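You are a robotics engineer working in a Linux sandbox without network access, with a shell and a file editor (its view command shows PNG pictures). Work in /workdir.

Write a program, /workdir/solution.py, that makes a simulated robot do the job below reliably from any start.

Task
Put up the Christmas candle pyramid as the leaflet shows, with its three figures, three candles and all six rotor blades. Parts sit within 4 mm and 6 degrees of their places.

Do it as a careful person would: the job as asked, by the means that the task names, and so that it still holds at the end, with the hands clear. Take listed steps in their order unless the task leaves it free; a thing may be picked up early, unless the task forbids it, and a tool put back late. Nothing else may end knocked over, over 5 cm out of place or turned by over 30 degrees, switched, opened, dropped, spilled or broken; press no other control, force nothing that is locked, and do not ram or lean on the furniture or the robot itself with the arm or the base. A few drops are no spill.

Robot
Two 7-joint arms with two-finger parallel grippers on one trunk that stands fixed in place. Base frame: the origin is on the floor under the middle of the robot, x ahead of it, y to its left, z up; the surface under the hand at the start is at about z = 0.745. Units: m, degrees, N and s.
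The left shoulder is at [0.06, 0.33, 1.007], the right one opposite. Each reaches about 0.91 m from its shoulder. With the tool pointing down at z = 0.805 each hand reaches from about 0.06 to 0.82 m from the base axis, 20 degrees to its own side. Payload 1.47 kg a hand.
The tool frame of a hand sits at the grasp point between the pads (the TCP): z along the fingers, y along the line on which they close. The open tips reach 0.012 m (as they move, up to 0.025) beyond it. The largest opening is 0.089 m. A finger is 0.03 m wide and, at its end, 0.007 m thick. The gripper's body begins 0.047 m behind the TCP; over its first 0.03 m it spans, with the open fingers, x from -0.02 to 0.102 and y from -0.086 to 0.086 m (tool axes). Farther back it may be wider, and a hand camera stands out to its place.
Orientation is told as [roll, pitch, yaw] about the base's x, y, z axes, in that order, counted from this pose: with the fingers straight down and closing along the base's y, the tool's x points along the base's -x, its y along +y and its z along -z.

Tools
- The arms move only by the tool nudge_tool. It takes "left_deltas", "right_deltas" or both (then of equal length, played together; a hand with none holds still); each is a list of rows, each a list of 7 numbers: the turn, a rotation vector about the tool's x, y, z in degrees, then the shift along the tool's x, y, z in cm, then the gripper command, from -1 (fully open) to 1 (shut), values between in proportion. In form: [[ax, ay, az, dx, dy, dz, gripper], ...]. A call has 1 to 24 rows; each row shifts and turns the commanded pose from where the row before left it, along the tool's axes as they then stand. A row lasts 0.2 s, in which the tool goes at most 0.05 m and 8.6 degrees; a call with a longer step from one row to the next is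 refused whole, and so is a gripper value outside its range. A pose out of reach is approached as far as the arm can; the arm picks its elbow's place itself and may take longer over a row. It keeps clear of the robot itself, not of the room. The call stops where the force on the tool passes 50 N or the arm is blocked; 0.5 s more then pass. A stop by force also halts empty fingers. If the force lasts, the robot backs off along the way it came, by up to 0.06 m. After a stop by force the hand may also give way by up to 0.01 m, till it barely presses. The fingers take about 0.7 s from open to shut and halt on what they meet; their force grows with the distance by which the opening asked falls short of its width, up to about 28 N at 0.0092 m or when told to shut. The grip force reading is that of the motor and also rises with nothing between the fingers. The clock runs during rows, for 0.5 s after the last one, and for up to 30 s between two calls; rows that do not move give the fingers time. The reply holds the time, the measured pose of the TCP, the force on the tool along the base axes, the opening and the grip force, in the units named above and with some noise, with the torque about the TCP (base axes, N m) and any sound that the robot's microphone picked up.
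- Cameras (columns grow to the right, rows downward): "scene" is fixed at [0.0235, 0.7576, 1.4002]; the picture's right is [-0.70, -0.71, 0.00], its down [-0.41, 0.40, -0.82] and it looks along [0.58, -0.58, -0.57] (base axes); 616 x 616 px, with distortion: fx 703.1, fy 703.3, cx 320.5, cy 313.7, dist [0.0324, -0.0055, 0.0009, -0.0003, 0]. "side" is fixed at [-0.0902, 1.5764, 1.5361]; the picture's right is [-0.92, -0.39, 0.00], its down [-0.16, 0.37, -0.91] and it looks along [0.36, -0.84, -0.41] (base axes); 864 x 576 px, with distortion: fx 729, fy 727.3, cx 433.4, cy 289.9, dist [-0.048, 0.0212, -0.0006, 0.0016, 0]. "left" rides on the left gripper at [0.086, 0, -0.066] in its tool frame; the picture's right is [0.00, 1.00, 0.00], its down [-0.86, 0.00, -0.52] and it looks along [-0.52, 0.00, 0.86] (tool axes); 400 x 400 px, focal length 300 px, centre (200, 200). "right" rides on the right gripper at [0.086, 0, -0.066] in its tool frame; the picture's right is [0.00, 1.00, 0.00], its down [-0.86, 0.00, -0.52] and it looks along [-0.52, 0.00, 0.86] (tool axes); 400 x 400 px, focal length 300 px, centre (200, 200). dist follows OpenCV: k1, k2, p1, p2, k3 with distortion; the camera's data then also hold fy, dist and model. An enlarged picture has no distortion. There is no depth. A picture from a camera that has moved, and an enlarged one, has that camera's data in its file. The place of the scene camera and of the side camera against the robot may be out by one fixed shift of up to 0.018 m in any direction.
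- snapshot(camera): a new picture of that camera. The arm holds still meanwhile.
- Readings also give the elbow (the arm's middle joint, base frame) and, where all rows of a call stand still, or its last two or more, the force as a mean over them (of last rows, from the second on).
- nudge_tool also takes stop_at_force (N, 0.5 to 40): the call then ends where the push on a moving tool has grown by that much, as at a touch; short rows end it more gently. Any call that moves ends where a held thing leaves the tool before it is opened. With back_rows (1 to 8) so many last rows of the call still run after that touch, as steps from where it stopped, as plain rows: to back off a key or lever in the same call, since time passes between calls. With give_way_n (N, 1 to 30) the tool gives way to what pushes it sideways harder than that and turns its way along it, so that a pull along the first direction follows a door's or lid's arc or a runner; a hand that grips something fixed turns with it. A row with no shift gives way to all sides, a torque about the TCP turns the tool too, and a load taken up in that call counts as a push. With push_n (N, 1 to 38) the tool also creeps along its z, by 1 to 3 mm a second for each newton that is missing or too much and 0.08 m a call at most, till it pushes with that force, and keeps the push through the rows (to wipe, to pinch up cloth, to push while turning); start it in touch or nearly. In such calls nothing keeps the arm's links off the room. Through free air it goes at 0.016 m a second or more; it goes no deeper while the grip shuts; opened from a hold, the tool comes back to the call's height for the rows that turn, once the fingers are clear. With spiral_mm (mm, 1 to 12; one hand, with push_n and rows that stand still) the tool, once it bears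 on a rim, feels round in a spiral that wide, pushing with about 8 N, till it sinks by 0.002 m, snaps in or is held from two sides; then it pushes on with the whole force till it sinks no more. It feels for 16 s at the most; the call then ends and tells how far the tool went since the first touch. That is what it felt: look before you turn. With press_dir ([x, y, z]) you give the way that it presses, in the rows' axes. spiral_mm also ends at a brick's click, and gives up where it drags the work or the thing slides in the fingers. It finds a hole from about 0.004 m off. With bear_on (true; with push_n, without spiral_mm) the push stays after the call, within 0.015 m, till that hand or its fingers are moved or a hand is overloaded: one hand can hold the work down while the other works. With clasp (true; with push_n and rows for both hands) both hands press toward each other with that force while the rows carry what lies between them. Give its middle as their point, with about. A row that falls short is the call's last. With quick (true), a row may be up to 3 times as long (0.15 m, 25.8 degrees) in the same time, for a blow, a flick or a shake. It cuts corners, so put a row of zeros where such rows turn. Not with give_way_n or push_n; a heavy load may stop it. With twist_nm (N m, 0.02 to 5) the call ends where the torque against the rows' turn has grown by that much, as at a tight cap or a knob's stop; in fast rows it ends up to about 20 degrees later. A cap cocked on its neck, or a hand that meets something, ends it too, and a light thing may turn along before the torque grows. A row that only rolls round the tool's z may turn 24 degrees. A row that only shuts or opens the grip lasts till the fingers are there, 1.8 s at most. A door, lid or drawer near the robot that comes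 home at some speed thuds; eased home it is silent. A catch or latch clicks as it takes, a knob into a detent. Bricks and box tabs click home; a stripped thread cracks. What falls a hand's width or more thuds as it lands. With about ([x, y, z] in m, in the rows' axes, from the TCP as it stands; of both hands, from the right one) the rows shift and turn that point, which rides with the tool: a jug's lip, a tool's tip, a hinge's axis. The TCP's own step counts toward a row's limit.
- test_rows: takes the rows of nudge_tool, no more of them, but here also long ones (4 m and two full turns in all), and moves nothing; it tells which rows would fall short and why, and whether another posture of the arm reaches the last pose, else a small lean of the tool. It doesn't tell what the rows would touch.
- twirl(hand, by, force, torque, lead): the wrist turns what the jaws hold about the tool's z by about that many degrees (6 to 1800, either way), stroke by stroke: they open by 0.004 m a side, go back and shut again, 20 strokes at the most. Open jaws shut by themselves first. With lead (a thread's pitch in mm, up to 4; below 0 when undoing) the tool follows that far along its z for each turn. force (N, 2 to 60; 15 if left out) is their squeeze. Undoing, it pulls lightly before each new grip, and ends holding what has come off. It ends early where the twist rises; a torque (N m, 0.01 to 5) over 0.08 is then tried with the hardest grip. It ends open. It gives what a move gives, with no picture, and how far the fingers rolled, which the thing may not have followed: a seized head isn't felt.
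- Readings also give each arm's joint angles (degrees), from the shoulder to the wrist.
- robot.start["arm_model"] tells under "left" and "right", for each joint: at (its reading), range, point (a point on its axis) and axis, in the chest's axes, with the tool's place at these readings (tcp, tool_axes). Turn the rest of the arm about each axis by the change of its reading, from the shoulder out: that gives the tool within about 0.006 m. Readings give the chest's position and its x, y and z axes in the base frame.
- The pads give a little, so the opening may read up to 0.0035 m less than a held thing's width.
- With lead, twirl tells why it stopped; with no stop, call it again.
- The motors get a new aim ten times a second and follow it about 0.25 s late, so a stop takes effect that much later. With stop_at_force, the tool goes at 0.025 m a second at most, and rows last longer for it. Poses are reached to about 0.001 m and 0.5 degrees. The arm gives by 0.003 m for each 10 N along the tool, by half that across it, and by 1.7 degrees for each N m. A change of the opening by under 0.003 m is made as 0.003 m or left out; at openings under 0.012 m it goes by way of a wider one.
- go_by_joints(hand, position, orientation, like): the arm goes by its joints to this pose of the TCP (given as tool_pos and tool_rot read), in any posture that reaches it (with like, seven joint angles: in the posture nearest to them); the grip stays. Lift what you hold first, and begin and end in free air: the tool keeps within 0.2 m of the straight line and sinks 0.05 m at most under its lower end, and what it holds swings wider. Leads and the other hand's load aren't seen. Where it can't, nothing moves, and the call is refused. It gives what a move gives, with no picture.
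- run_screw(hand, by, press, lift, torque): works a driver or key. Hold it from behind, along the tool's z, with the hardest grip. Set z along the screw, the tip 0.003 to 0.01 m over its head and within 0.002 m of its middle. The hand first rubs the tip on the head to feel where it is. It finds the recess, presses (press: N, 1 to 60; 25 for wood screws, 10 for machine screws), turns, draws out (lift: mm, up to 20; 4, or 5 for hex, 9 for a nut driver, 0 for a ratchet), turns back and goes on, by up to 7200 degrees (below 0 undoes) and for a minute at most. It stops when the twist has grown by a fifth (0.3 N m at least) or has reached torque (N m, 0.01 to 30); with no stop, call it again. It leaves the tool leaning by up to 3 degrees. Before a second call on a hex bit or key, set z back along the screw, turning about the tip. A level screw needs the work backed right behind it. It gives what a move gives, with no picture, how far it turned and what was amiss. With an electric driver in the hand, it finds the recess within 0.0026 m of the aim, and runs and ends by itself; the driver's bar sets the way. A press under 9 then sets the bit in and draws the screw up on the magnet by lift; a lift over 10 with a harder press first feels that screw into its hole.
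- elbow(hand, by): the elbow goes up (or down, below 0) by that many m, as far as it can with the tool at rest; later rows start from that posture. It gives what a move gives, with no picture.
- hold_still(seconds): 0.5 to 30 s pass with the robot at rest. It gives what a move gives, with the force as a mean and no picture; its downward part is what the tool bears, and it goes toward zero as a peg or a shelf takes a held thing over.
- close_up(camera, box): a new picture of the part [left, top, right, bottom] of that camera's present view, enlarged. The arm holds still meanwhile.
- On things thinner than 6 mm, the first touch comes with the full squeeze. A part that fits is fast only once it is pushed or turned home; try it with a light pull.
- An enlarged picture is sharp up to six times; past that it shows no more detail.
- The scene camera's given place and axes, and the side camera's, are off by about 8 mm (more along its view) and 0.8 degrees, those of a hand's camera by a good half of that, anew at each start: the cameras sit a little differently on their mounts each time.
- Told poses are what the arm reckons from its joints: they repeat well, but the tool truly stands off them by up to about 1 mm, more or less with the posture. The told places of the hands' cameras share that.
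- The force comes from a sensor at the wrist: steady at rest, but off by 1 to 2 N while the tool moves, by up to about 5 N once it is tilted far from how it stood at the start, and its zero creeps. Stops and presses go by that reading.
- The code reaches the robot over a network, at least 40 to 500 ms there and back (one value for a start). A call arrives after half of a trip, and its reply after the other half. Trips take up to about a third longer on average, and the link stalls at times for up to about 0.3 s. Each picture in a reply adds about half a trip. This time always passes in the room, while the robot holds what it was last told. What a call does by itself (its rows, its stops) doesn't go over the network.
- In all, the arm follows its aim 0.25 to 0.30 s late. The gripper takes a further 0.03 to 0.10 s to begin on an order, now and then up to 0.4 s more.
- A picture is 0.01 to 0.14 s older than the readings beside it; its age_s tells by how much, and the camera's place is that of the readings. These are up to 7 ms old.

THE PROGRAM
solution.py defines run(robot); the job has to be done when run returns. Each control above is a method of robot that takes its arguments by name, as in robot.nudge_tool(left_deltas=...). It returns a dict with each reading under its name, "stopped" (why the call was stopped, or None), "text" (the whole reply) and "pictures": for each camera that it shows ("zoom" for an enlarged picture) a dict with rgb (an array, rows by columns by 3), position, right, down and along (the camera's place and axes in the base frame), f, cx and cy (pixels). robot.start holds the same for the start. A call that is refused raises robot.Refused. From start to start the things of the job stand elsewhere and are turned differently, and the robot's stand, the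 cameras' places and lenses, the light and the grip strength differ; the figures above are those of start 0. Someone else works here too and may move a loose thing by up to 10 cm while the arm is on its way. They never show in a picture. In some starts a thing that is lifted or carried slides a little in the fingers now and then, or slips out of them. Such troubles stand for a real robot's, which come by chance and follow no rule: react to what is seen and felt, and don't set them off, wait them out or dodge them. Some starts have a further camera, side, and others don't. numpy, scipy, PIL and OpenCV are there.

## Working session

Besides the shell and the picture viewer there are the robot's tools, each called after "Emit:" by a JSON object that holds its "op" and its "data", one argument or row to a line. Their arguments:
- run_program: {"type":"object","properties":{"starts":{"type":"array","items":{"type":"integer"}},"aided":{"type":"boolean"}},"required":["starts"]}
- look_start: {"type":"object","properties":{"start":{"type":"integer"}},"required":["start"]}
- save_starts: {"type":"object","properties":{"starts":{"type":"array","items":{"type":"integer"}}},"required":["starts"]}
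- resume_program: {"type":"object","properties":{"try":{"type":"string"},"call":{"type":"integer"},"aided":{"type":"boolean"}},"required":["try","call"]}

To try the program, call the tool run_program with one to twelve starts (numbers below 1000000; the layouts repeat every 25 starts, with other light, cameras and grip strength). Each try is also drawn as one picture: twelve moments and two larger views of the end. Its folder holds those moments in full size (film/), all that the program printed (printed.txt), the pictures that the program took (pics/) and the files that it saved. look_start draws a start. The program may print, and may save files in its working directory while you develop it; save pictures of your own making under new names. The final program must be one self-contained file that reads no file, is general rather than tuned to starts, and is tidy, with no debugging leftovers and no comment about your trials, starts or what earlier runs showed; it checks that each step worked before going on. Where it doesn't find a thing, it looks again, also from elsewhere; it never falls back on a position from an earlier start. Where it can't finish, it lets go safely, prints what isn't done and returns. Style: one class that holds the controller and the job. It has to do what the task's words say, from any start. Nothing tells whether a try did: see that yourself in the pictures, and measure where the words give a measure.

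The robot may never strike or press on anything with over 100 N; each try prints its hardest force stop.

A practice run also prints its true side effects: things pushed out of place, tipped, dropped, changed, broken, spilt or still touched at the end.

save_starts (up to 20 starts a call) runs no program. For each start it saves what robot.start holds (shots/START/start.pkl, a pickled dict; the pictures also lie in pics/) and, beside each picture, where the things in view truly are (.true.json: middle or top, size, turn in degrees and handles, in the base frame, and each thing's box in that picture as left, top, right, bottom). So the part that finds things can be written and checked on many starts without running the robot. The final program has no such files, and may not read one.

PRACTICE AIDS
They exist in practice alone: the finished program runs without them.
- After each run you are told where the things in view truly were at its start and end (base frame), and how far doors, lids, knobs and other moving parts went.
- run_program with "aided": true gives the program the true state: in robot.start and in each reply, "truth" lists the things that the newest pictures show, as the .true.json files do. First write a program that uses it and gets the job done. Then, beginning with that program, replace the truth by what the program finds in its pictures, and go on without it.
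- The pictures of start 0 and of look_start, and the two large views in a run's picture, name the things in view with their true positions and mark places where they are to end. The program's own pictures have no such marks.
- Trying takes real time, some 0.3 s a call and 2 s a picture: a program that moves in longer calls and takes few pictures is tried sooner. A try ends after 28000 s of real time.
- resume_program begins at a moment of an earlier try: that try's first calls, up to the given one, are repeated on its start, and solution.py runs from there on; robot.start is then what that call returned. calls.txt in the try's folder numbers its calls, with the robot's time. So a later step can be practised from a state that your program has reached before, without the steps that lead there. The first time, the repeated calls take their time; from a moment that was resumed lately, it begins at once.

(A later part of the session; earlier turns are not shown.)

```bash
cd /workdir && ls -la . src tmp runs | head -120 && wc -l src/*.py && cat src/a_geo.py
```

```text
.:
total 112
drwxr-xr-x  8 agent agent  4096 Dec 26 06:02 .
drwxr-xr-x 22 root  root   4096 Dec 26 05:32 ..
drwxr-xr-x  2 agent agent  4096 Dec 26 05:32 pics
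drwxr-xr-x 29 agent agent  4096 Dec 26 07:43 runs
drwxr-xr-x 27 agent agent  4096 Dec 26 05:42 shots
-rw-r--r--  1 agent agent 78185 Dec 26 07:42 solution.py
drwxr-xr-x  2 agent agent  4096 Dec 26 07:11 src
drwxr-xr-x  3 agent agent  4096 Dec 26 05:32 start0
drwxr-xr-x  3 agent agent  4096 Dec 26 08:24 tmp

runs:
total 116
drwxr-xr-x 29 agent agent 4096 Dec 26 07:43 .
drwxr-xr-x  8 agent agent 4096 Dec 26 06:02 ..
drwxr-xr-x  3 agent agent 4096 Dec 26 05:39 002_start1
drwxr-xr-x  4 agent agent 4096 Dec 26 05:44 004_start0
drwxr-xr-x  4 agent agent 4096 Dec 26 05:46 005_start0
drwxr-xr-x  4 agent agent 4096 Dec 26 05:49 006_start0
drwxr-xr-x  4 agent agent 4096 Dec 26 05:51 007_start0
drwxr-xr-x  4 agent agent 4096 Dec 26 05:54 008_start0
drwxr-xr-x  4 agent agent 4096 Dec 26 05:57 009_start0
drwxr-xr-x  4 agent agent 4096 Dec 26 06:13 010_start20
drwxr-xr-x  4 agent agent 4096 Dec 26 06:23 011_start0
drwxr-xr-x  4 agent agent 4096 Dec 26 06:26 012_start0
drwxr-xr-x  4 agent agent 4096 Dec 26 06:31 013_start0
drwxr-xr-x  4 agent agent 4096 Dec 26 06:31 013_start23
drwxr-xr-x  4 agent agent 4096 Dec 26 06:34 014_start25
drwxr-xr-x  4 agent agent 4096 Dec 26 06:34 014_start26
drwxr-xr-x  4 agent agent 4096 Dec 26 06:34 014_start27
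drwxr-xr-x  4 agent agent 4096 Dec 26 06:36 014_start30
drwxr-xr-x  4 agent agent 4096 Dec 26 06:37 014_start31
drwxr-xr-x  4 agent agent 4096 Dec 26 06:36 014_start33
drwxr-xr-x  4 agent agent 4096 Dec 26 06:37 014_start36
drwxr-xr-x  4 agent agent 4096 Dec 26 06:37 014_start38
drwxr-xr-x  4 agent agent 4096 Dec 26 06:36 014_start40
drwxr-xr-x  4 agent agent 4096 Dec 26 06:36 014_start43
drwxr-xr-x  4 agent agent 4096 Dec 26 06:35 014_start46
drwxr-xr-x  4 agent agent 4096 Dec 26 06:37 014_start48
drwxr-xr-x  4 agent agent 4096 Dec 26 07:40 015_start20
drwxr-xr-x  4 agent agent 4096 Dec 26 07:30 015_start46
drwxr-xr-x  4 agent agent 4096 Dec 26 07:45 016_start20

src:
total 116
drwxr-xr-x 2 agent agent  4096 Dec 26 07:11 .
drwxr-xr-x 8 agent agent  4096 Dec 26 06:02 ..
-rw-r--r-- 1 agent agent 14885 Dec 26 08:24 a_geo.py
-rw-r--r-- 1 agent agent  4231 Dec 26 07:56 b_parts.py
-rw-r--r-- 1 agent agent  8543 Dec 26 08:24 c_arm.py
-rw-r--r-- 1 agent agent 17026 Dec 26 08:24 d_find.py
-rw-r--r-- 1 agent agent  5168 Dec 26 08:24 d_grip.py
-rw-r--r-- 1 agent agent 44738 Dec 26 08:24 e_job.py

tmp:
total 36628
drwxr-xr-x 3 agent agent    4096 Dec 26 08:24 .
drwxr-xr-x 8 agent agent    4096 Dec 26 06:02 ..
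-rw-r--r-- 1 agent agent  499338 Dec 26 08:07 a.png
-rw-r--r-- 1 agent agent   14569 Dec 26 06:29 a_geo_old.py
-rw-r--r-- 1 agent agent 1766005 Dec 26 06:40 b.png
-rw-r--r-- 1 agent agent    2285 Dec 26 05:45 base.py
-rw-r--r-- 1 agent agent     771 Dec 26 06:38 c5.py
-rw-r--r-- 1 agent agent    1499 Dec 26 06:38 c6.py
-rw-r--r-- 1 agent agent     918 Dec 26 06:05 cal1.pkl
-rw-r--r-- 1 agent agent    1345 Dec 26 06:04 cal1.py
-rw-r--r-- 1 agent agent    5378 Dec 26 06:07 cal2.py
-rw-r--r-- 1 agent agent    1649 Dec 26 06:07 cal3.py
-rw-r--r-- 1 agent agent    1078 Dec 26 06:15 cal4.py
-rw-r--r-- 1 agent agent    1530 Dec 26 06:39 cal5.py
-rw-r--r-- 1 agent agent    1064 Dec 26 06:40 cal6.py
-rw-r--r-- 1 agent agent     978 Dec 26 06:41 cal7.py
-rw-r--r-- 1 agent agent    1836 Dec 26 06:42 col.py
-rw-r--r-- 1 agent agent    1069 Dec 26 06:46 d1.py
-rw-r--r-- 1 agent agent    1722 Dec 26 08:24 d2.py
-rw-r--r-- 1 agent agent     450 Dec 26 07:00 d3.py
-rw-r--r-- 1 agent agent    2196 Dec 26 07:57 d4.py
-rw-r--r-- 1 agent agent     426 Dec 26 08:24 d4a.txt
-rw-r--r-- 1 agent agent     575 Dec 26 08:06 d5.py
-rw-r--r-- 1 agent agent    1205 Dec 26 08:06 d6.py
-rw-r--r-- 1 agent agent    1152 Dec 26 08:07 d7.py
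-rw-r--r-- 1 agent agent 2609095 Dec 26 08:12 det25.png
-rw-r--r-- 1 agent agent 2746489 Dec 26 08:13 det26.png
-rw-r--r-- 1 agent agent 2668080 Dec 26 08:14 det27.png
-rw-r--r-- 1 agent agent 2523400 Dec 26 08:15 det30.png
-rw-r--r-- 1 agent agent 2553431 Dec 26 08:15 det31.png
-rw-r--r-- 1 agent agent 2700100 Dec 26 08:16 det33.png
-rw-r--r-- 1 agent agent 2693831 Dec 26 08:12 det36.png
-rw-r--r-- 1 agent agent 2313381 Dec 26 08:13 det38.png
-rw-r--r-- 1 agent agent 2558285 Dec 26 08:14 det40.png
-rw-r--r-- 1 agent agent 2566549 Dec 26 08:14 det43.png
-rw-r--r-- 1 agent agent 2581179 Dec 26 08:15 det46.png
-rw-r--r-- 1 agent agent 2546342 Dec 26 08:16 det48.png
-rw-r--r-- 1 agent agent    5243 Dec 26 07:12 dev.py
-rw-r--r-- 1 agent agent     487 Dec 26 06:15 dim_blade.pkl
-rw-r--r-- 1 agent agent 1115854 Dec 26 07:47 dim_blade.png
-rw-r--r-- 1 agent agent  973576 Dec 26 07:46 dim_candle.png
-rw-r--r-- 1 agent agent     715 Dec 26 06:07 dim_fir.pkl
-rw-r--r-- 1 agent agent 1067421 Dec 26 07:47 dim_fir.png
-rw-r--r-- 1 agent agent     417 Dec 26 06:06 dim_hub.pkl
-rw-r--r-- 1 agent agent     171 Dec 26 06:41 dim_leaf.pkl
-rw-r--r-- 1 agent agent     313 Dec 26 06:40 dim_ltray.pkl
-rw-r--r-- 1 agent agent     879 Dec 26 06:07 dim_pillar.pkl
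-rw-r--r-- 1 agent agent     624 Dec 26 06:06 dim_plinth.pkl
-rw-r--r-- 1 agent agent     481 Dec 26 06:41 dim_rtray.pkl
-rw-r--r-- 1 agent agent     360 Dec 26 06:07 dim_shaft.pkl
-rw-r--r-- 1 agent agent  504980 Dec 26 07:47 dim_shaft.png
-rw-r--r-- 1 agent agent    1015 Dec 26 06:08 dim_snow.pkl
-rw-r--r-- 1 agent agent     394 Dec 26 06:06 dim_turntable.pkl
-rw-r--r-- 1 agent agent     232 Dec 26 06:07 dim_yoke.pkl
-rw-r--r-- 1 agent agent    2725 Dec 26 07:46 dims.py
-rw-r--r-- 1 agent agent    1306 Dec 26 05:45 e1.py
-rw-r--r-- 1 agent agent     795 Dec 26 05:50 e2.py
-rw-r--r-- 1 agent agent    2232 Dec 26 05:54 e3.py
-rw-r--r-- 1 agent agent    2916 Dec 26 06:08 e4.py
-rw-r--r-- 1 agent agent    1080 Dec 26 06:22 e5.py
-rw-r--r-- 1 agent agent    1156 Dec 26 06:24 e6.py
-rw-r--r-- 1 agent agent     961 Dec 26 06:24 h1.py
-rw-r--r-- 1 agent agent    2761 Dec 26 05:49 kin.py
  316 src/a_geo.py
   58 src/b_parts.py
  159 src/c_arm.py
  289 src/d_find.py
   97 src/d_grip.py
  808 src/e_job.py
 1727 total
"""Puts up the candle pyramid in the leaflet's order, guided by the two hand cameras."""
from contextlib import suppress
from itertools import product
from types import SimpleNamespace as Record

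import cv2
import numpy as np
from scipy.spatial.transform import Rotation

MM = 1e-3
UP = np.array([0.0, 0.0, 1.0])
TABLE = 0.745
HANDS = ("left", "right")


# ---------------------------------------------------------------- poses (4 x 4 matrices)

def shift(x=0.0, y=0.0, z=0.0):
    pose = np.eye(4)
    pose[:3, 3] = x, y, z
    return pose


def turn(axis, degrees):
    pose = np.eye(4)
    pose[:3, :3] = Rotation.from_rotvec(np.radians(degrees) * np.eye(3)["xyz".index(axis)]).as_matrix()
    return pose


def screw(step):
    """The pose made of a shift (first three numbers) and a rotation vector (last three)."""
    pose = shift(*step[:3])
    pose[:3, :3] = Rotation.from_rotvec(step[3:]).as_matrix()
    return pose


def inverse(pose):
    return np.linalg.inv(pose)


def apply(pose, points):
    return points @ np.swapaxes(pose[..., :3, :3], -1, -2) + (
        pose[:3, 3] if pose.ndim == 2 else pose[..., None, :3, 3])


def norm(vectors):
    return np.linalg.norm(vectors, axis=-1)


def unit(vectors):
    return vectors / np.maximum(norm(vectors), 1e-12)[..., None]


def angle_between(a, b):
    return np.degrees(np.arccos(np.clip(np.sum(unit(a) * unit(b), -1), -1, 1)))


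def heading(vector):
    return np.degrees(np.arctan2(vector[..., 1], vector[..., 0]))


def polar(radius, degrees):
    return radius * np.array([np.cos(np.radians(degrees)), np.sin(np.radians(degrees)), 0.0])


# ---------------------------------------------------------------- solids (given in mm)

def distance_field(outline):
    """Signed distance to a plane polygon, as a function of two coordinate arrays."""
    cell = max(0.06 * MM, np.ptp(outline, axis=0).max() / 700)
    low = outline.min(0) - 12 * MM
    size = np.ceil((outline.max(0) + 12 * MM - low) / cell).astype(int)
    inside = np.zeros(size[::-1], np.uint8)
    cv2.fillPoly(inside, [np.round((outline - low) / cell * 16).astype(np.int32)], 1, shift=4)
    field = cell * (cv2.distanceTransform(1 - inside, cv2.DIST_L2, 5)
                    - np.maximum(cv2.distanceTransform(inside, cv2.DIST_L2, 5) - 1, 0))

    def distance(a, b):
        i, j = (a - low[0]) / cell, (b - low[1]) / cell
        near_i, near_j = np.clip(i, 0, size[0] - 1), np.clip(j, 0, size[1] - 1)
        return (field[(near_j + 0.5).astype(int), (near_i + 0.5).astype(int)]
                + cell * np.maximum(np.abs(i - near_i), np.abs(j - near_j)))
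    return distance


def along(a, b, spacing):
    count = max(1, int(round(norm(b - a) / spacing)))
    return a + (b - a) * ((np.arange(count) + 0.5) / count)[:, None]


def edge_rows(points, tangent, face_a, face_b):
    """Edge samples: place, direction and the two faces' normals (zero for a sharp edge)."""
    rows = np.stack(np.broadcast_arrays(points, tangent, face_a, face_b), -2).reshape(-1, 4, 3).copy()
    rows[angle_between(rows[:, 2], rows[:, 3]) > 32, 2:] = 0
    return rows


def lathe(profile, colour, pose=np.eye(4), spacing=MM):
    """A turned solid; its profile of (radius, height) runs from the axis round the outside back to it."""
    profile = np.array(profile, float) * MM
    field = distance_field(np.vstack([profile, profile[::-1] * [-1, 1]]))
    ways = unit(np.diff(profile, axis=0))
    normals = ways[:, ::-1] * [1, -1]

    def sweep(flat, angles):
        flat = np.reshape(flat, (-1, 1, 2))
        return np.stack(np.broadcast_arrays(flat[..., 0] * np.cos(angles), flat[..., 0] * np.sin(angles),
                                            flat[..., 1]), -1)

    def ring(radius, gap):
        return np.linspace(0, 2 * np.pi, max(8, int(2 * np.pi * radius / gap)), endpoint=False)

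    edges, skin, meridians = [], [], np.radians(np.arange(0, 360, 6.0))
    for i, (a, b) in enumerate(zip(profile, profile[1:])):
        if i:
            angles = ring(a[0], spacing)
            edges.append(edge_rows(sweep(a, angles), sweep([1, 0], angles + np.pi / 2),
                                   sweep(normals[i - 1], angles), sweep(normals[i], angles)))
        if abs(normals[i, 0]) > 0.1:
            edges.append(edge_rows(sweep(along(a, b, spacing), meridians), sweep(ways[i], meridians),
                                   sweep(normals[i], meridians - np.radians(3)),
                                   sweep(normals[i], meridians + np.radians(3))))
        skin += [sweep(p, ring(p[0], 2 * spacing))[0] for p in np.vstack([a, along(a, b, 2 * spacing)])]
    return solid(edges, skin, lambda p: field(np.hypot(p[..., 0], p[..., 1]), p[..., 2]), colour, pose)


def prism(outline, low, high, colour, pose=np.eye(4), spacing=MM):
    """A counter-clockwise outline, drawn out along z."""
    field = distance_field(np.array(outline, float) * MM)
    corners = np.pad(np.array(outline, float) * MM, ((0, 0), (0, 1)))
    low, high = low * MM, high * MM
    ways = unit(np.roll(corners, -1, 0) - corners)
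    normals = np.cross(ways, UP)
    edges, skin = [], []
    for i, (a, b) in enumerate(zip(corners, np.roll(corners, -1, 0))):
        for z, face in ((low, -UP), (high, UP)):
            edges.append(edge_rows(along(a, b, spacing) + z * UP, ways[i], normals[i], face))
        edges.append(edge_rows(along(a + low * UP, a + high * UP, spacing), UP, normals[i - 1], normals[i]))
        skin += [np.vstack([a, along(a, b, 2 * spacing)]) + z * UP
                 for z in np.linspace(low, high, 2 + int((high - low) / (2.5 * spacing)))]
    x, y = np.meshgrid(*[np.arange(a, b, 2 * spacing) for a, b in zip(corners.min(0)[:2], corners.max(0))])
    x, y = x[field(x, y) < 0], y[field(x, y) < 0]
    skin += [np.stack([x, y, np.full_like(x, z)], -1) for z in (low, high)]

    def distance(p):
        flat, tall = field(p[..., 0], p[..., 1]), np.maximum(low - p[..., 2], p[..., 2] - high)
        return np.hypot(np.maximum(flat, 0), np.maximum(tall, 0)) + np.minimum(np.maximum(flat, tall), 0)
    return solid(edges, skin, distance, colour, pose)


def solid(edges, skin, distance, colour, pose):
    edges, back = np.vstack(edges) @ pose[:3, :3].T, inverse(pose)
    edges[:, 0] += pose[:3, 3]
    return Record(edges=edges, skin=apply(pose, np.vstack(skin)), colour=colour,
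                  distance=lambda p: distance(apply(back, p)))


def rounded(corners, radii):
    """An outline with its corners rounded off."""
    corners, outline = np.array(corners, float), []
    for a, b, c, radius in zip(np.roll(corners, 1, 0), corners, np.roll(corners, -1, 0), radii):
        back, on = unit(a - b), unit(c - b)
        half = np.radians(angle_between(back, on)) / 2
        middle = b + unit(back + on) * radius / np.sin(half)
        first = heading(b + back * radius / np.tan(half) - middle)
        outline += [middle + polar(radius, first + step)[:2]
                    for step in np.linspace(0, 180 - 2 * np.degrees(half), 6)] if radius else [b]
    return outline


def box(x0, x1, y0, y1):
    return [(x0, y0), (x1, y0), (x1, y1), (x0, y1)]


def body(solids, holes=()):
    """Solids joined into one rigid body, less its holes."""
    def distance(p):
        depth = np.min([s.distance(p) for s in solids], 0)
        return np.max([depth] + [-h.distance(p) for h in holes], 0)

    edges = np.vstack([s.edges for s in (*solids, *holes)])
    skin = np.vstack([s.skin for s in solids])
    colours = np.concatenate([[s.colour] * len(s.skin) for s in solids])
    bare = np.abs(distance(skin)) < 0.3 * MM
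    middle = (skin.min(0) + skin.max(0)) / 2
    return Record(edges=edges[np.abs(distance(edges[:, 0])) < 0.3 * MM], skin=skin[bare], colours=colours[bare],
                  distance=distance, middle=middle, half=skin.max(0) - middle, radius=norm(skin - middle).max())


def thinned(points, cell):
    return points[np.unique(np.round(points / cell), axis=0, return_index=True)[1]]


# ---------------------------------------------------------------- pictures

def project(view, points):
    local = apply(inverse(view.pose), points)
    return view.f * local[..., :2] / np.maximum(local[..., 2:], 1e-3) + view.centre


def sample(image, pixels):
    """Interpolated image values at an array of (column, row)."""
    flat = pixels.reshape(-1, 2).astype(np.float32)
    grid = np.resize(flat, (-(-len(flat) // 1024), 1024, 2))
    values = cv2.remap(image, grid, None, cv2.INTER_LINEAR, borderMode=cv2.BORDER_REPLICATE)
    return values.reshape(-1, *image.shape[2:])[:len(flat)].reshape(pixels.shape[:-1] + image.shape[2:])


def framed(view, pixels, margin=2):
    return np.all((pixels > margin) & (pixels < np.array(view.rgb.shape[1::-1]) - 1 - margin), -1)


def hidden(points, eye, bodies):
    """Which points the (shape, pose) bodies hide from the eye."""
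    covered = np.zeros(len(points), bool)
    for shape, pose in bodies:
        start, end = apply(inverse(pose), points), apply(inverse(pose), eye)
        way = unit(end - start)
        nearest = np.sum((shape.middle - start) * way, 1)
        chord = np.sqrt(np.maximum(shape.radius ** 2 - norm(start + nearest[:, None] * way - shape.middle) ** 2, 0))
        gone, last = np.maximum(nearest - chord, 0.8 * MM), np.minimum(nearest + chord, norm(end - start))
        live = np.flatnonzero(~covered & (gone < last))
        while len(live):
            depth = shape.distance(start[live] + gone[live, None] * way[live])
            covered[live] = depth < -0.1 * MM
            gone[live] += np.maximum(depth, 0.8 * MM)
            live = live[~covered[live] & (gone[live] < last[live])]
    return covered


def visible_edges(view, shape, pose, others, most):
    """Points and directions of the edges of a body that the view should show."""
    eye = view.pose[:3, 3]
    sight = apply(inverse(pose), eye) - shape.edges[:, 0]
    edges = shape.edges[np.sum(shape.edges[:, 2] * sight, 1) * np.sum(shape.edges[:, 3] * sight, 1) <= 0]
    points, ways = apply(pose, edges[:, 0]), edges[:, 1] @ pose[:3, :3].T
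    # Edges that run away from the camera are foreshortened, and thinned out to match.
    luck = np.random.default_rng(0).random(len(points))
    keep = np.flatnonzero(framed(view, project(view, points))
                          & (luck < 1.2 * norm(np.cross(ways, unit(eye - points)))))
    keep = keep[np.linspace(0, len(keep) - 1, min(len(keep), most)).astype(int)]
    keep = keep[~hidden(points[keep], eye, [(shape, pose), *view.hand, *view.load, *others])]
    return points[keep], ways[keep]


def edge_strength(view, pixels, normals, reach):
    """How clearly an edge runs through each pixel offset along each normal (0 to 1)."""
    offsets = np.arange(-reach - 1, reach + 1.01, 0.5)
    lines = pixels[:, None] + offsets[:, None] * normals[:, None]
    aside = (normals[:, ::-1] * [1.5, -1.5])[:, None]
    left, middle, right = (sample(view.tone, lines + k * aside) for k in (-1, 0, 1))
    across = norm((left + middle + right)[:, 4:] - (left + middle + right)[:, :-4]) / 3
    strength = np.maximum(across - norm(left - right)[:, 2:-2], 0)
    around = cv2.dilate(across, np.ones((1, 5), np.uint8))
    clear = strength ** 2 / (strength ** 2 + 0.05 ** 2)
    return clear * (across / np.maximum(around, 1e-6)) ** 12 * framed(view, lines[:, 2:-2], 0)


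def fit(sights, pose, spread, frame=None, others=(), search=True):
    """Moves a rigid group until its edges lie on those in the pictures.

    sights lists (view, shape, the shape's pose in the group). spread tells how far the group may be
    off, along and about the axes of frame (mm, degrees). Returns the pose and the share of its edges
    that the pictures confirm.
    """
    if frame is None and sights:
        frame = shift(*apply(pose @ sights[0][2], sights[0][1].middle))
    scale = np.r_[np.multiply(spread[:3], MM), np.radians(spread[3:])]
    start, total, support, count = pose, np.zeros(6), 0.0, 0
    for stage, widths in enumerate(((2.5, 1.8, 1.3), (1.8, 1.3, 1.0, 0.8), (1.0, 0.8, 0.8))):
        slopes, tables = [], []
        for view, shape, offset in sights:
            points, ways = visible_edges(view, shape, pose @ offset, others, 500)
            if len(points):
                pixels = project(view, points)
                normals = unit(project(view, points + 1e-4 * ways) - pixels)[:, ::-1] * [1, -1]
                moved = [apply(frame @ screw(step) @ inverse(frame), points) for step in np.diag(scale) / 100]
                slopes.append(np.stack([np.sum((project(view, p) - pixels) * normals, 1) for p in moved], 1) * 100)
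                tables.append((view, pixels, normals))
        count = sum(map(len, slopes))
        if count < 25:
            return start, 0.0
        slope = np.vstack(slopes)
        reach = int(np.clip(2 * np.percentile(norm(slope), 80), 6, 90)) if search and not stage else 6
        table = np.vstack([edge_strength(*entry, reach) for entry in tables])
        offsets = np.arange(-reach, reach + 0.01, 0.5)
        step = best_guess(table, slope, reach) if search and not stage else np.zeros(6)
        for width in np.repeat(widths, 2):
            pull = table * np.exp(-0.5 * ((offsets - (slope @ step)[:, None]) / width) ** 2)
            mass = pull.sum(1)
            weighted = slope.T * (mass / (mass + 0.5) / (12 * width ** 2))
            step = np.linalg.solve(weighted @ slope + np.eye(6),
                                   weighted @ (pull @ offsets / np.maximum(mass, 1e-9)) - total)
        total += step
        pose = frame @ screw(step * scale) @ inverse(frame) @ pose
        support = (table * (np.abs(offsets - (slope @ step)[:, None]) < 1.1)).max(1).mean()
    return pose, support * min(1.0, count / 80)


def best_guess(table, slope, reach):
    """A random search, coarse to fine, for the step that puts most edges on strong ones."""
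    luck = np.random.default_rng(0)
    some = np.linspace(0, len(table) - 1, min(len(table), 220)).astype(int)
    table, slope = table[some], slope[some]
    best, scatter = np.zeros((1, 6)), 1.0
    axes, gains = np.linalg.svd(slope / np.sqrt(len(slope)), full_matrices=False)[:0:-1]
    for width in np.geomspace(max(reach / 9, 1.5), 1.2, 5):
        size = 2 * int(width * 1.5) + 1
        smooth = cv2.GaussianBlur(cv2.dilate(table, np.ones((1, size), np.uint8)), (0, 0), width * 1.4, sigmaY=0.01)
        smooth = np.pad(smooth, ((0, 0), (1, 1)))
        noise = luck.normal(size=(4000, 6)) * (scatter if len(best) == 1 else np.minimum(0.6, 1.2 * width / (gains + 1e-9)))
        steps = np.vstack([best, best[luck.integers(len(best), size=len(noise))] + noise @ axes])
        columns = np.clip(2 * (steps @ slope.T + reach) + 1.5, 0, smooth.shape[1] - 1).astype(int)
        score = smooth[np.arange(len(smooth)), columns].mean(1) - 0.006 * np.sum(steps ** 2, 1)
        best = steps[np.argsort(-score)[:25]]
    return best[0]
```

```bash
cd /workdir && cat src/b_parts.py src/c_arm.py
```

```text
# ---------------------------------------------------------------- the kit (mm; z is up as each part ends)

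def turned(outline, colour, pose=np.eye(4), spacing=MM):
    """A turned solid from the (radius, height) corners of its outside."""
    return lathe([(0, outline[0][1]), *outline, (0, outline[-1][1])], colour, pose, spacing)


def around(radius, height, count, first=0):
    return [turn("z", first + 360 * i / count) @ shift(radius * MM, 0, height * MM) for i in range(count)]


def tray(racks):
    rims = [(-135, -131, -130, 130), (131, 135, -130, 130), (-135, 135, -130, -126), (-135, 135, 126, 130)]
    return body([prism(box(-134, 134, -129, 129), 0, 6, "blue", spacing=3 * MM),
                 *[prism(box(*rim), 5, 9.5, "pale", spacing=2 * MM) for rim in rims],
                 *[prism(box(*rack[:4]), 5, rack[4], "pale", spacing=2 * MM) for rack in racks]])


FIGURE_FOOT = turned([(2.2, 0), (3, 0.8), (3, 8), (9, 8.01), (9, 11)], "pale")
SHAPES = {
    "plinth": body(
        [turned([(94.9, 0), (94.9, 16)], "dark", spacing=2 * MM),
         turned([(11, 15), (11, 18), (4, 18.01), (4, 25.8), (2.8, 27)], "brass", spacing=0.6 * MM),
         *[turned([(15, 15), (15, 18), (9.6, 18.01), (9.6, 31), (8.4, 31), (7.3, 29.8), (7.3, 18)], "brass", place,
                  0.6 * MM) for place in around(77, 0, 3)]],
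        [turned([(4.2, 4), (4.2, 15.1), (5.1, 16), (5.11, 17)], "", place, 0.6 * MM) for place in around(66, 0, 3, 60)]),
    "turntable": body(
        [turned([(48, 0), (48, 11), (11, 11.01), (11, 34), (6.4, 34), (5.2, 32.8), (5.2, 14)], "pale")],
        [turned([(3.25, 2), (3.25, 10.2), (4.1, 11), (4.11, 12)], "", place, 0.5 * MM) for place in around(32, 0, 3)]),
    "fir": body([FIGURE_FOOT, turned([(3.6, 10), (3.6, 16.1), (13.1, 16.11), (7.2, 28.8), (11.7, 28.81), (7.2, 41.9),
                                      (8.8, 41.91), (0.8, 60)], "green")]),
    "snowman": body([FIGURE_FOOT,
                     turned([(6, 10.8), (9.8, 13), (11.5, 16.3), (11.5, 25.3), (10, 28.8), (6.5, 31.3), (6.5, 34),
                             (8.7, 36.4), (8.7, 42.5), (7, 45.3), (5, 46.5)], "white"),
                     turned([(6.8, 31.2), (8, 32.5), (6.8, 33.9)], "red"),
                     turned([(9, 46.2), (9, 47.7), (5.7, 47.71), (6.2, 58)], "black")]),
    "candle": body([turned([(6.2, 0), (7, 0.8), (7, 51.8), (4, 54.8)], "red"), turned([(0.7, 54), (0.7, 60.5)], "white")]),
    "pillar": body([turned([(3.1, 0), (4, 0.9), (4, 10), (7, 10.01), (7, 23), (5, 25.8), (7, 29.5), (5.4, 33.5), (6.6, 51),
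                            (7, 72), (5.4, 94), (7, 98), (5, 101.7), (7, 104.5), (7, 117), (4, 117.01), (4, 126.1),
                            (3.1, 127)], "pale")]),
    "shaft": body([turned([(4, 0), (5, 1), (5, 111.5), (4.3, 112.2)], "dark"),
                   turned([(2.5, 111), (2.5, 122.2), (1.3, 123.4)], "steel", spacing=0.5 * MM)]),
    "yoke": body([turned([(15, 0), (15, 8)], "dark"), *[turned([(11, 0), (11, 8)], "dark", end) for end in around(66, 0, 3)],
                  *[prism(box(9, 61, -7.8, 7.8), 0, 8, "dark", arm) for arm in around(0, 0, 3)]],
                 [turned([(radius - 0.9, -1), (radius, 0), (radius, 8), (radius - 0.9, 9)], "", place, 0.6 * MM)
                  for radius, place in [(5.9, np.eye(4))] + [(4.5, end) for end in around(66, 0, 3)]]),
    "hub": body([turned([(28, 0), (28, 14), (6, 14.01), (4.9, 26), (7.9, 30), (7.9, 37), (2, 47)], "red")],
                [prism(box(-4.2, 4.2, -2.75, 2.75), -14, 0, "", slot, 0.5 * MM) for slot in around(18, 14, 6)]),
    "blade": body([prism(rounded([(24, -10.1), (96, -23.1), (96, 23.1), (24, 10.1)], [3, 12.2, 12.2, 3]), -1.05, 1.05,
                         "pale", shift(0, 0, 5.2 * MM) @ turn("x", 32)),
                   prism(box(-4.5, 29.5, -4.4, 4.4), 0, 10.3, "pale", spacing=0.5 * MM),
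                   prism(box(-3.95, 3.95, -2.4, 2.4), -11, 0.5, "pale", spacing=0.5 * MM)]),
    "frame tray": tray([(85, 115.5, -116, 116, 18)]),
    "blade tray": tray([(-117.6, -89.7, -120, 120, 15.5), (-49.6, 114.4, 96.2, 121.8, 20), (-49.6, 114.4, -26.3, -1.3, 20)]),
    "leaflet": body([prism(box(0, 2, -210.5, 210.5), 0, 313, "white", shift(0, 0, 3 * MM) @ turn("y", 29.5), 3 * MM)]),
}


# ---------------------------------------------------------------- arms and hands

TOOL_DOWN = np.diag([-1.0, 1.0, -1.0, 1.0])
WIDEST = 88.8 * MM
CAMERA = shift(0.086, 0, -0.066) @ turn("y", -31.1) @ turn("z", 90)
FINGER = body([prism(rounded(box(-14.66, 14.66, -38.3, -1), [2.83] * 4), 0.09, 2.5, "black"),
               prism(rounded(box(-16.08, 16.08, -39.73, 0), [0, 0, 3.68, 3.68]), 2, 7, "black"),
               prism(rounded(box(-8, 8, -50, -6.52), [0, 0, 7.9, 7.9]), 6, 14, "black")])
FINGER_POINTS = thinned(np.vstack([FINGER.edges[:, 0], thinned(FINGER.skin, 6 * MM)]), 3 * MM)
# Balls (x, y, z, radius in mm, tool axes) round the gripper's body, its rear box and its camera.
HAND_BALLS = MM * np.array(
    [(x, y, -54, 9) for x in (-14, 23) for y in range(-40, 41, 16)]
    + [(4, y, -72, 27) for y in (-25, 0, 25)] + [(2, y, -100, 35) for y in (-17, 17)]
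    + [(0, y, -130, 38) for y in (-10, 10)] + [(0, 0, -165, 45), (0, 0, -205, 48), (0, 0, -250, 50)]
    + [(-43, y, z, 17) for y in (-7, 7) for z in (-91, -108)]
    + [(92, 0, -81, 22), (70, 0, -100, 10), (52, 0, -112, 12)])


def tip_depth(gap):
    """How far the fingertips reach beyond the TCP at this opening."""
    return np.sqrt(0.055 ** 2 - (gap / 2 - 0.009) ** 2) - 0.0299


def finger_poses(gap):
    return [turn("z", side) @ shift(0, -gap / 2, tip_depth(gap)) @ turn("x", 90) for side in (0, 180)]


def hand_balls(gap):
    """Balls round the hand without its fingers."""
    root = np.array([0, gap / 2 + 0.011, tip_depth(gap) - 0.045, 0.011])
    knuckle = np.array([0, 0.049 + 0.43 * gap * (1.15 - 2.2 * gap), -0.044 - 3.0 * gap ** 2, 0.009])
    links = np.linspace(root, knuckle, 4)
    return np.vstack([HAND_BALLS, links, links * [1, -1, 1, 1]])


def whole_hand(gap):
    """Dots on the fingers, and balls with a margin round the rest of the hand."""
    return np.vstack([dots(apply(pose, FINGER_POINTS)) for pose in finger_poses(gap)] + [hand_balls(gap) + [0, 0, 0, 2 * MM]])


def hand_sketch(gap):
    """A few dots on the fingertips and a few balls on the body: the parts that mostly are in the way."""
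    corners = MM * np.array([(x, y, z) for x, y in ((-15, -1.1), (0, 0), (15, -1.1)) for z in (0.1, 7)])
    balls = hand_balls(gap) + [0, 0, 0, 2 * MM]
    return np.vstack([dots(apply(pose, corners)) for pose in finger_poses(gap)]
                     + [balls[balls[:, 3] > 16 * MM], balls[-8::4], balls[-5::4]])


def leaning(azimuth, pitch):
    """The tool pointing down and, by pitch, toward azimuth, which is also the camera's side."""
    return turn("z", azimuth) @ turn("y", -pitch) @ turn("x", 180)


def arm_chain(start, hand):
    model = start["arm_model"][hand]
    chest, tool = shift(*start["chest position"]), shift(*model["tcp"])
    chest[:3, :3], tool[:3, :3] = np.transpose(start["chest axes"]), np.transpose(model["tool_axes"])
    limits = np.radians(model["range"]) + np.radians([6, -6])
    limits[3] = np.radians([38, 165])
    return Record(rest=np.radians(model["at"]), low=limits[:, 0], high=limits[:, 1], tool=chest @ tool,
                  points=apply(chest, np.array(model["point"])), axes=unit(np.array(model["axis"])) @ chest[:3, :3].T)


def forward(arm, joints):
    """Tool poses, and the joints' places and axes, for rows of joint angles."""
    frame = np.tile(np.eye(4), (len(joints), 1, 1))
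    places, axes = [], []
    for point, axis, angles in zip(arm.points, arm.axes, (joints - arm.rest).T[..., None, None]):
        places.append(frame[:, :3, :3] @ point + frame[:, :3, 3])
        axes.append(frame[:, :3, :3] @ axis)
        cross = np.cross(np.eye(3), axis)
        frame[:, :3, :3] = frame[:, :3, :3] @ (np.eye(3) + np.sin(angles) * cross + (1 - np.cos(angles)) * cross @ cross)
        frame[:, :3, 3] = places[-1] - frame[:, :3, :3] @ point
    return frame @ arm.tool, np.stack(places, 1), np.stack(axes, 1)


def first_guess(arm, poses):
    """Elbow-up joint angles that point the arm at the poses and turn the hand their way."""
    joints = np.tile(np.radians([0, 15, 0, 105, 0, 50, 0]), (len(poses), 1))
    wrists = poses[:, :3, 3] - 0.25 * poses[:, :3, 2]
    joints[:, 0] = np.radians(heading(wrists - arm.points[0])) * arm.axes[0, 2]
    tools, _, axes = forward(arm, joints)
    change = np.swapaxes(tools[:, :3, :3], 1, 2) @ poses[:, :3, :3]
    twist = np.arctan2(change[:, 1, 0] - change[:, 0, 1], change[:, 0, 0] + change[:, 1, 1])
    joints[:, 6] = twist * np.sum(axes[:, 6] * tools[:, :3, 2], 1)
    return joints


def solve(arm, poses, seeds=None):
    """Joint angles for the poses, and how awkward each posture is (infinite where none is found)."""
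    poses = np.reshape(poses, (-1, 4, 4))
    joints = first_guess(arm, poses) if seeds is None else np.array(np.broadcast_to(seeds, (len(poses), 7)))
    strain, freedom = np.full(len(poses), np.inf), np.array([1, 1, 0.35, 1, 1, 1, 1])
    live = np.flatnonzero(norm(poses[:, :3, 3] - 0.247 * poses[:, :3, 2] - arm.points[0]) < 0.72)
    for damping in np.geomspace(3e-3, 1e-5, 24):
        if not len(live):
            break
        tools, places, axes = forward(arm, joints[live])
        twist = Rotation.from_matrix(poses[live, :3, :3] @ np.swapaxes(tools[:, :3, :3], 1, 2)).as_rotvec()
        error = np.hstack([poses[live, :3, 3] - tools[:, :3, 3], 0.25 * twist])
        slopes = np.dstack([np.cross(axes, tools[:, None, :3, 3] - places), 0.25 * axes]) * freedom[:, None]
        square = np.swapaxes(slopes, 1, 2) @ slopes
        there = norm(error) < 0.3 * MM
        room = np.minimum(joints[live] - arm.low, arm.high - joints[live])[there]
        strain[live[there]] = (np.sum(np.exp(-room / 0.15), 1) + 0.25 * np.sum(joints[live[there]][:, [2, 4]] ** 2, 1)
                               + 0.01 / np.sqrt(np.linalg.eigvalsh(square[there])[:, 0] + 1e-6))
        step = (slopes @ np.linalg.solve(square + damping * np.eye(6), error[..., None]))[~there, :, 0] * freedom
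        live = live[~there]
        step *= 0.5 / np.maximum(np.abs(step).max(1, keepdims=True), 0.5)
        joints[live] = np.clip(joints[live] + step, arm.low, arm.high)
    return joints, strain


def link_balls(arm, joints):
    """Balls round the forearm and upper arm, for rows of joint angles."""
    _, places, axes = forward(arm, joints)
    shoulder, elbow, wrist = places[:, 0], places[:, 3], places[:, 4]
    back = axes[:, 4] * np.sign(np.sum(axes[:, 4] * (elbow - wrist), 1))[:, None]
    middles = [wrist + back * gone for gone in np.linspace(0, 0.3, 6)]
    middles += [elbow + (shoulder - elbow) * share for share in (0, 0.25, 0.5)]
    return np.pad(np.stack(middles, 1), ((0, 0), (0, 0), (0, 1)), constant_values=0.065)


def carried(poses, balls):
    """Balls given in a frame, at each of that frame's poses."""
    middles = apply(poses, balls[..., :3])
    return np.concatenate([middles, np.broadcast_to(balls[..., 3:], middles.shape[:-1] + (1,))], -1)


def dots(points, radius=0.0):
    return np.pad(points, ((0, 0), (0, 1)), constant_values=radius)


def clearance(balls, things, horizon=0.03, table=True):
    """For each row of balls, the least gap to the table and to the things, up to horizon."""
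    gaps = np.minimum(balls[..., 2] - balls[..., 3] - (TABLE if table else -np.inf), horizon)
    low = (balls[..., :3] - balls[..., 3:]).reshape(-1, 3).min(0, initial=np.inf)
    high = (balls[..., :3] + balls[..., 3:]).reshape(-1, 3).max(0, initial=-np.inf)
    for thing in things:
        middle, extent = apply(thing.pose, thing.shape.middle), np.abs(thing.pose[:3, :3]) @ thing.shape.half + horizon
        if np.any((middle + extent < low) | (middle - extent > high)):
            continue
        near = norm(balls[..., :3] - middle) - balls[..., 3] - thing.shape.radius < gaps
        local = apply(inverse(thing.pose), balls[near][:, :3])
        rough = norm(np.maximum(np.abs(local - thing.shape.middle) - thing.shape.half, 0)) - balls[near][:, 3]
        close = rough < gaps[near]
        rough[close] = thing.shape.distance(local[close]) - balls[near][close, 3]
        gaps[near] = np.minimum(gaps[near], rough)
    return gaps.min(-1)


def mount_error(sights):
    """The displacement of the fingers as a hand camera sees them, and how well it is confirmed."""
    error, _ = max((fit(sights, shift(0, 0, depth * MM), (3, 3, 5, 0.5, 0.5, 0.5), CAMERA)
                    for depth in (0, -6, 6, -12, 12)), key=lambda result: result[1])
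    error, _ = fit(sights, error, (2, 2, 3, 0.7, 0.7, 0.7), CAMERA)
    return fit(sights, error, (2, 2, 3, 1, 1, 1), CAMERA, search=False)
```

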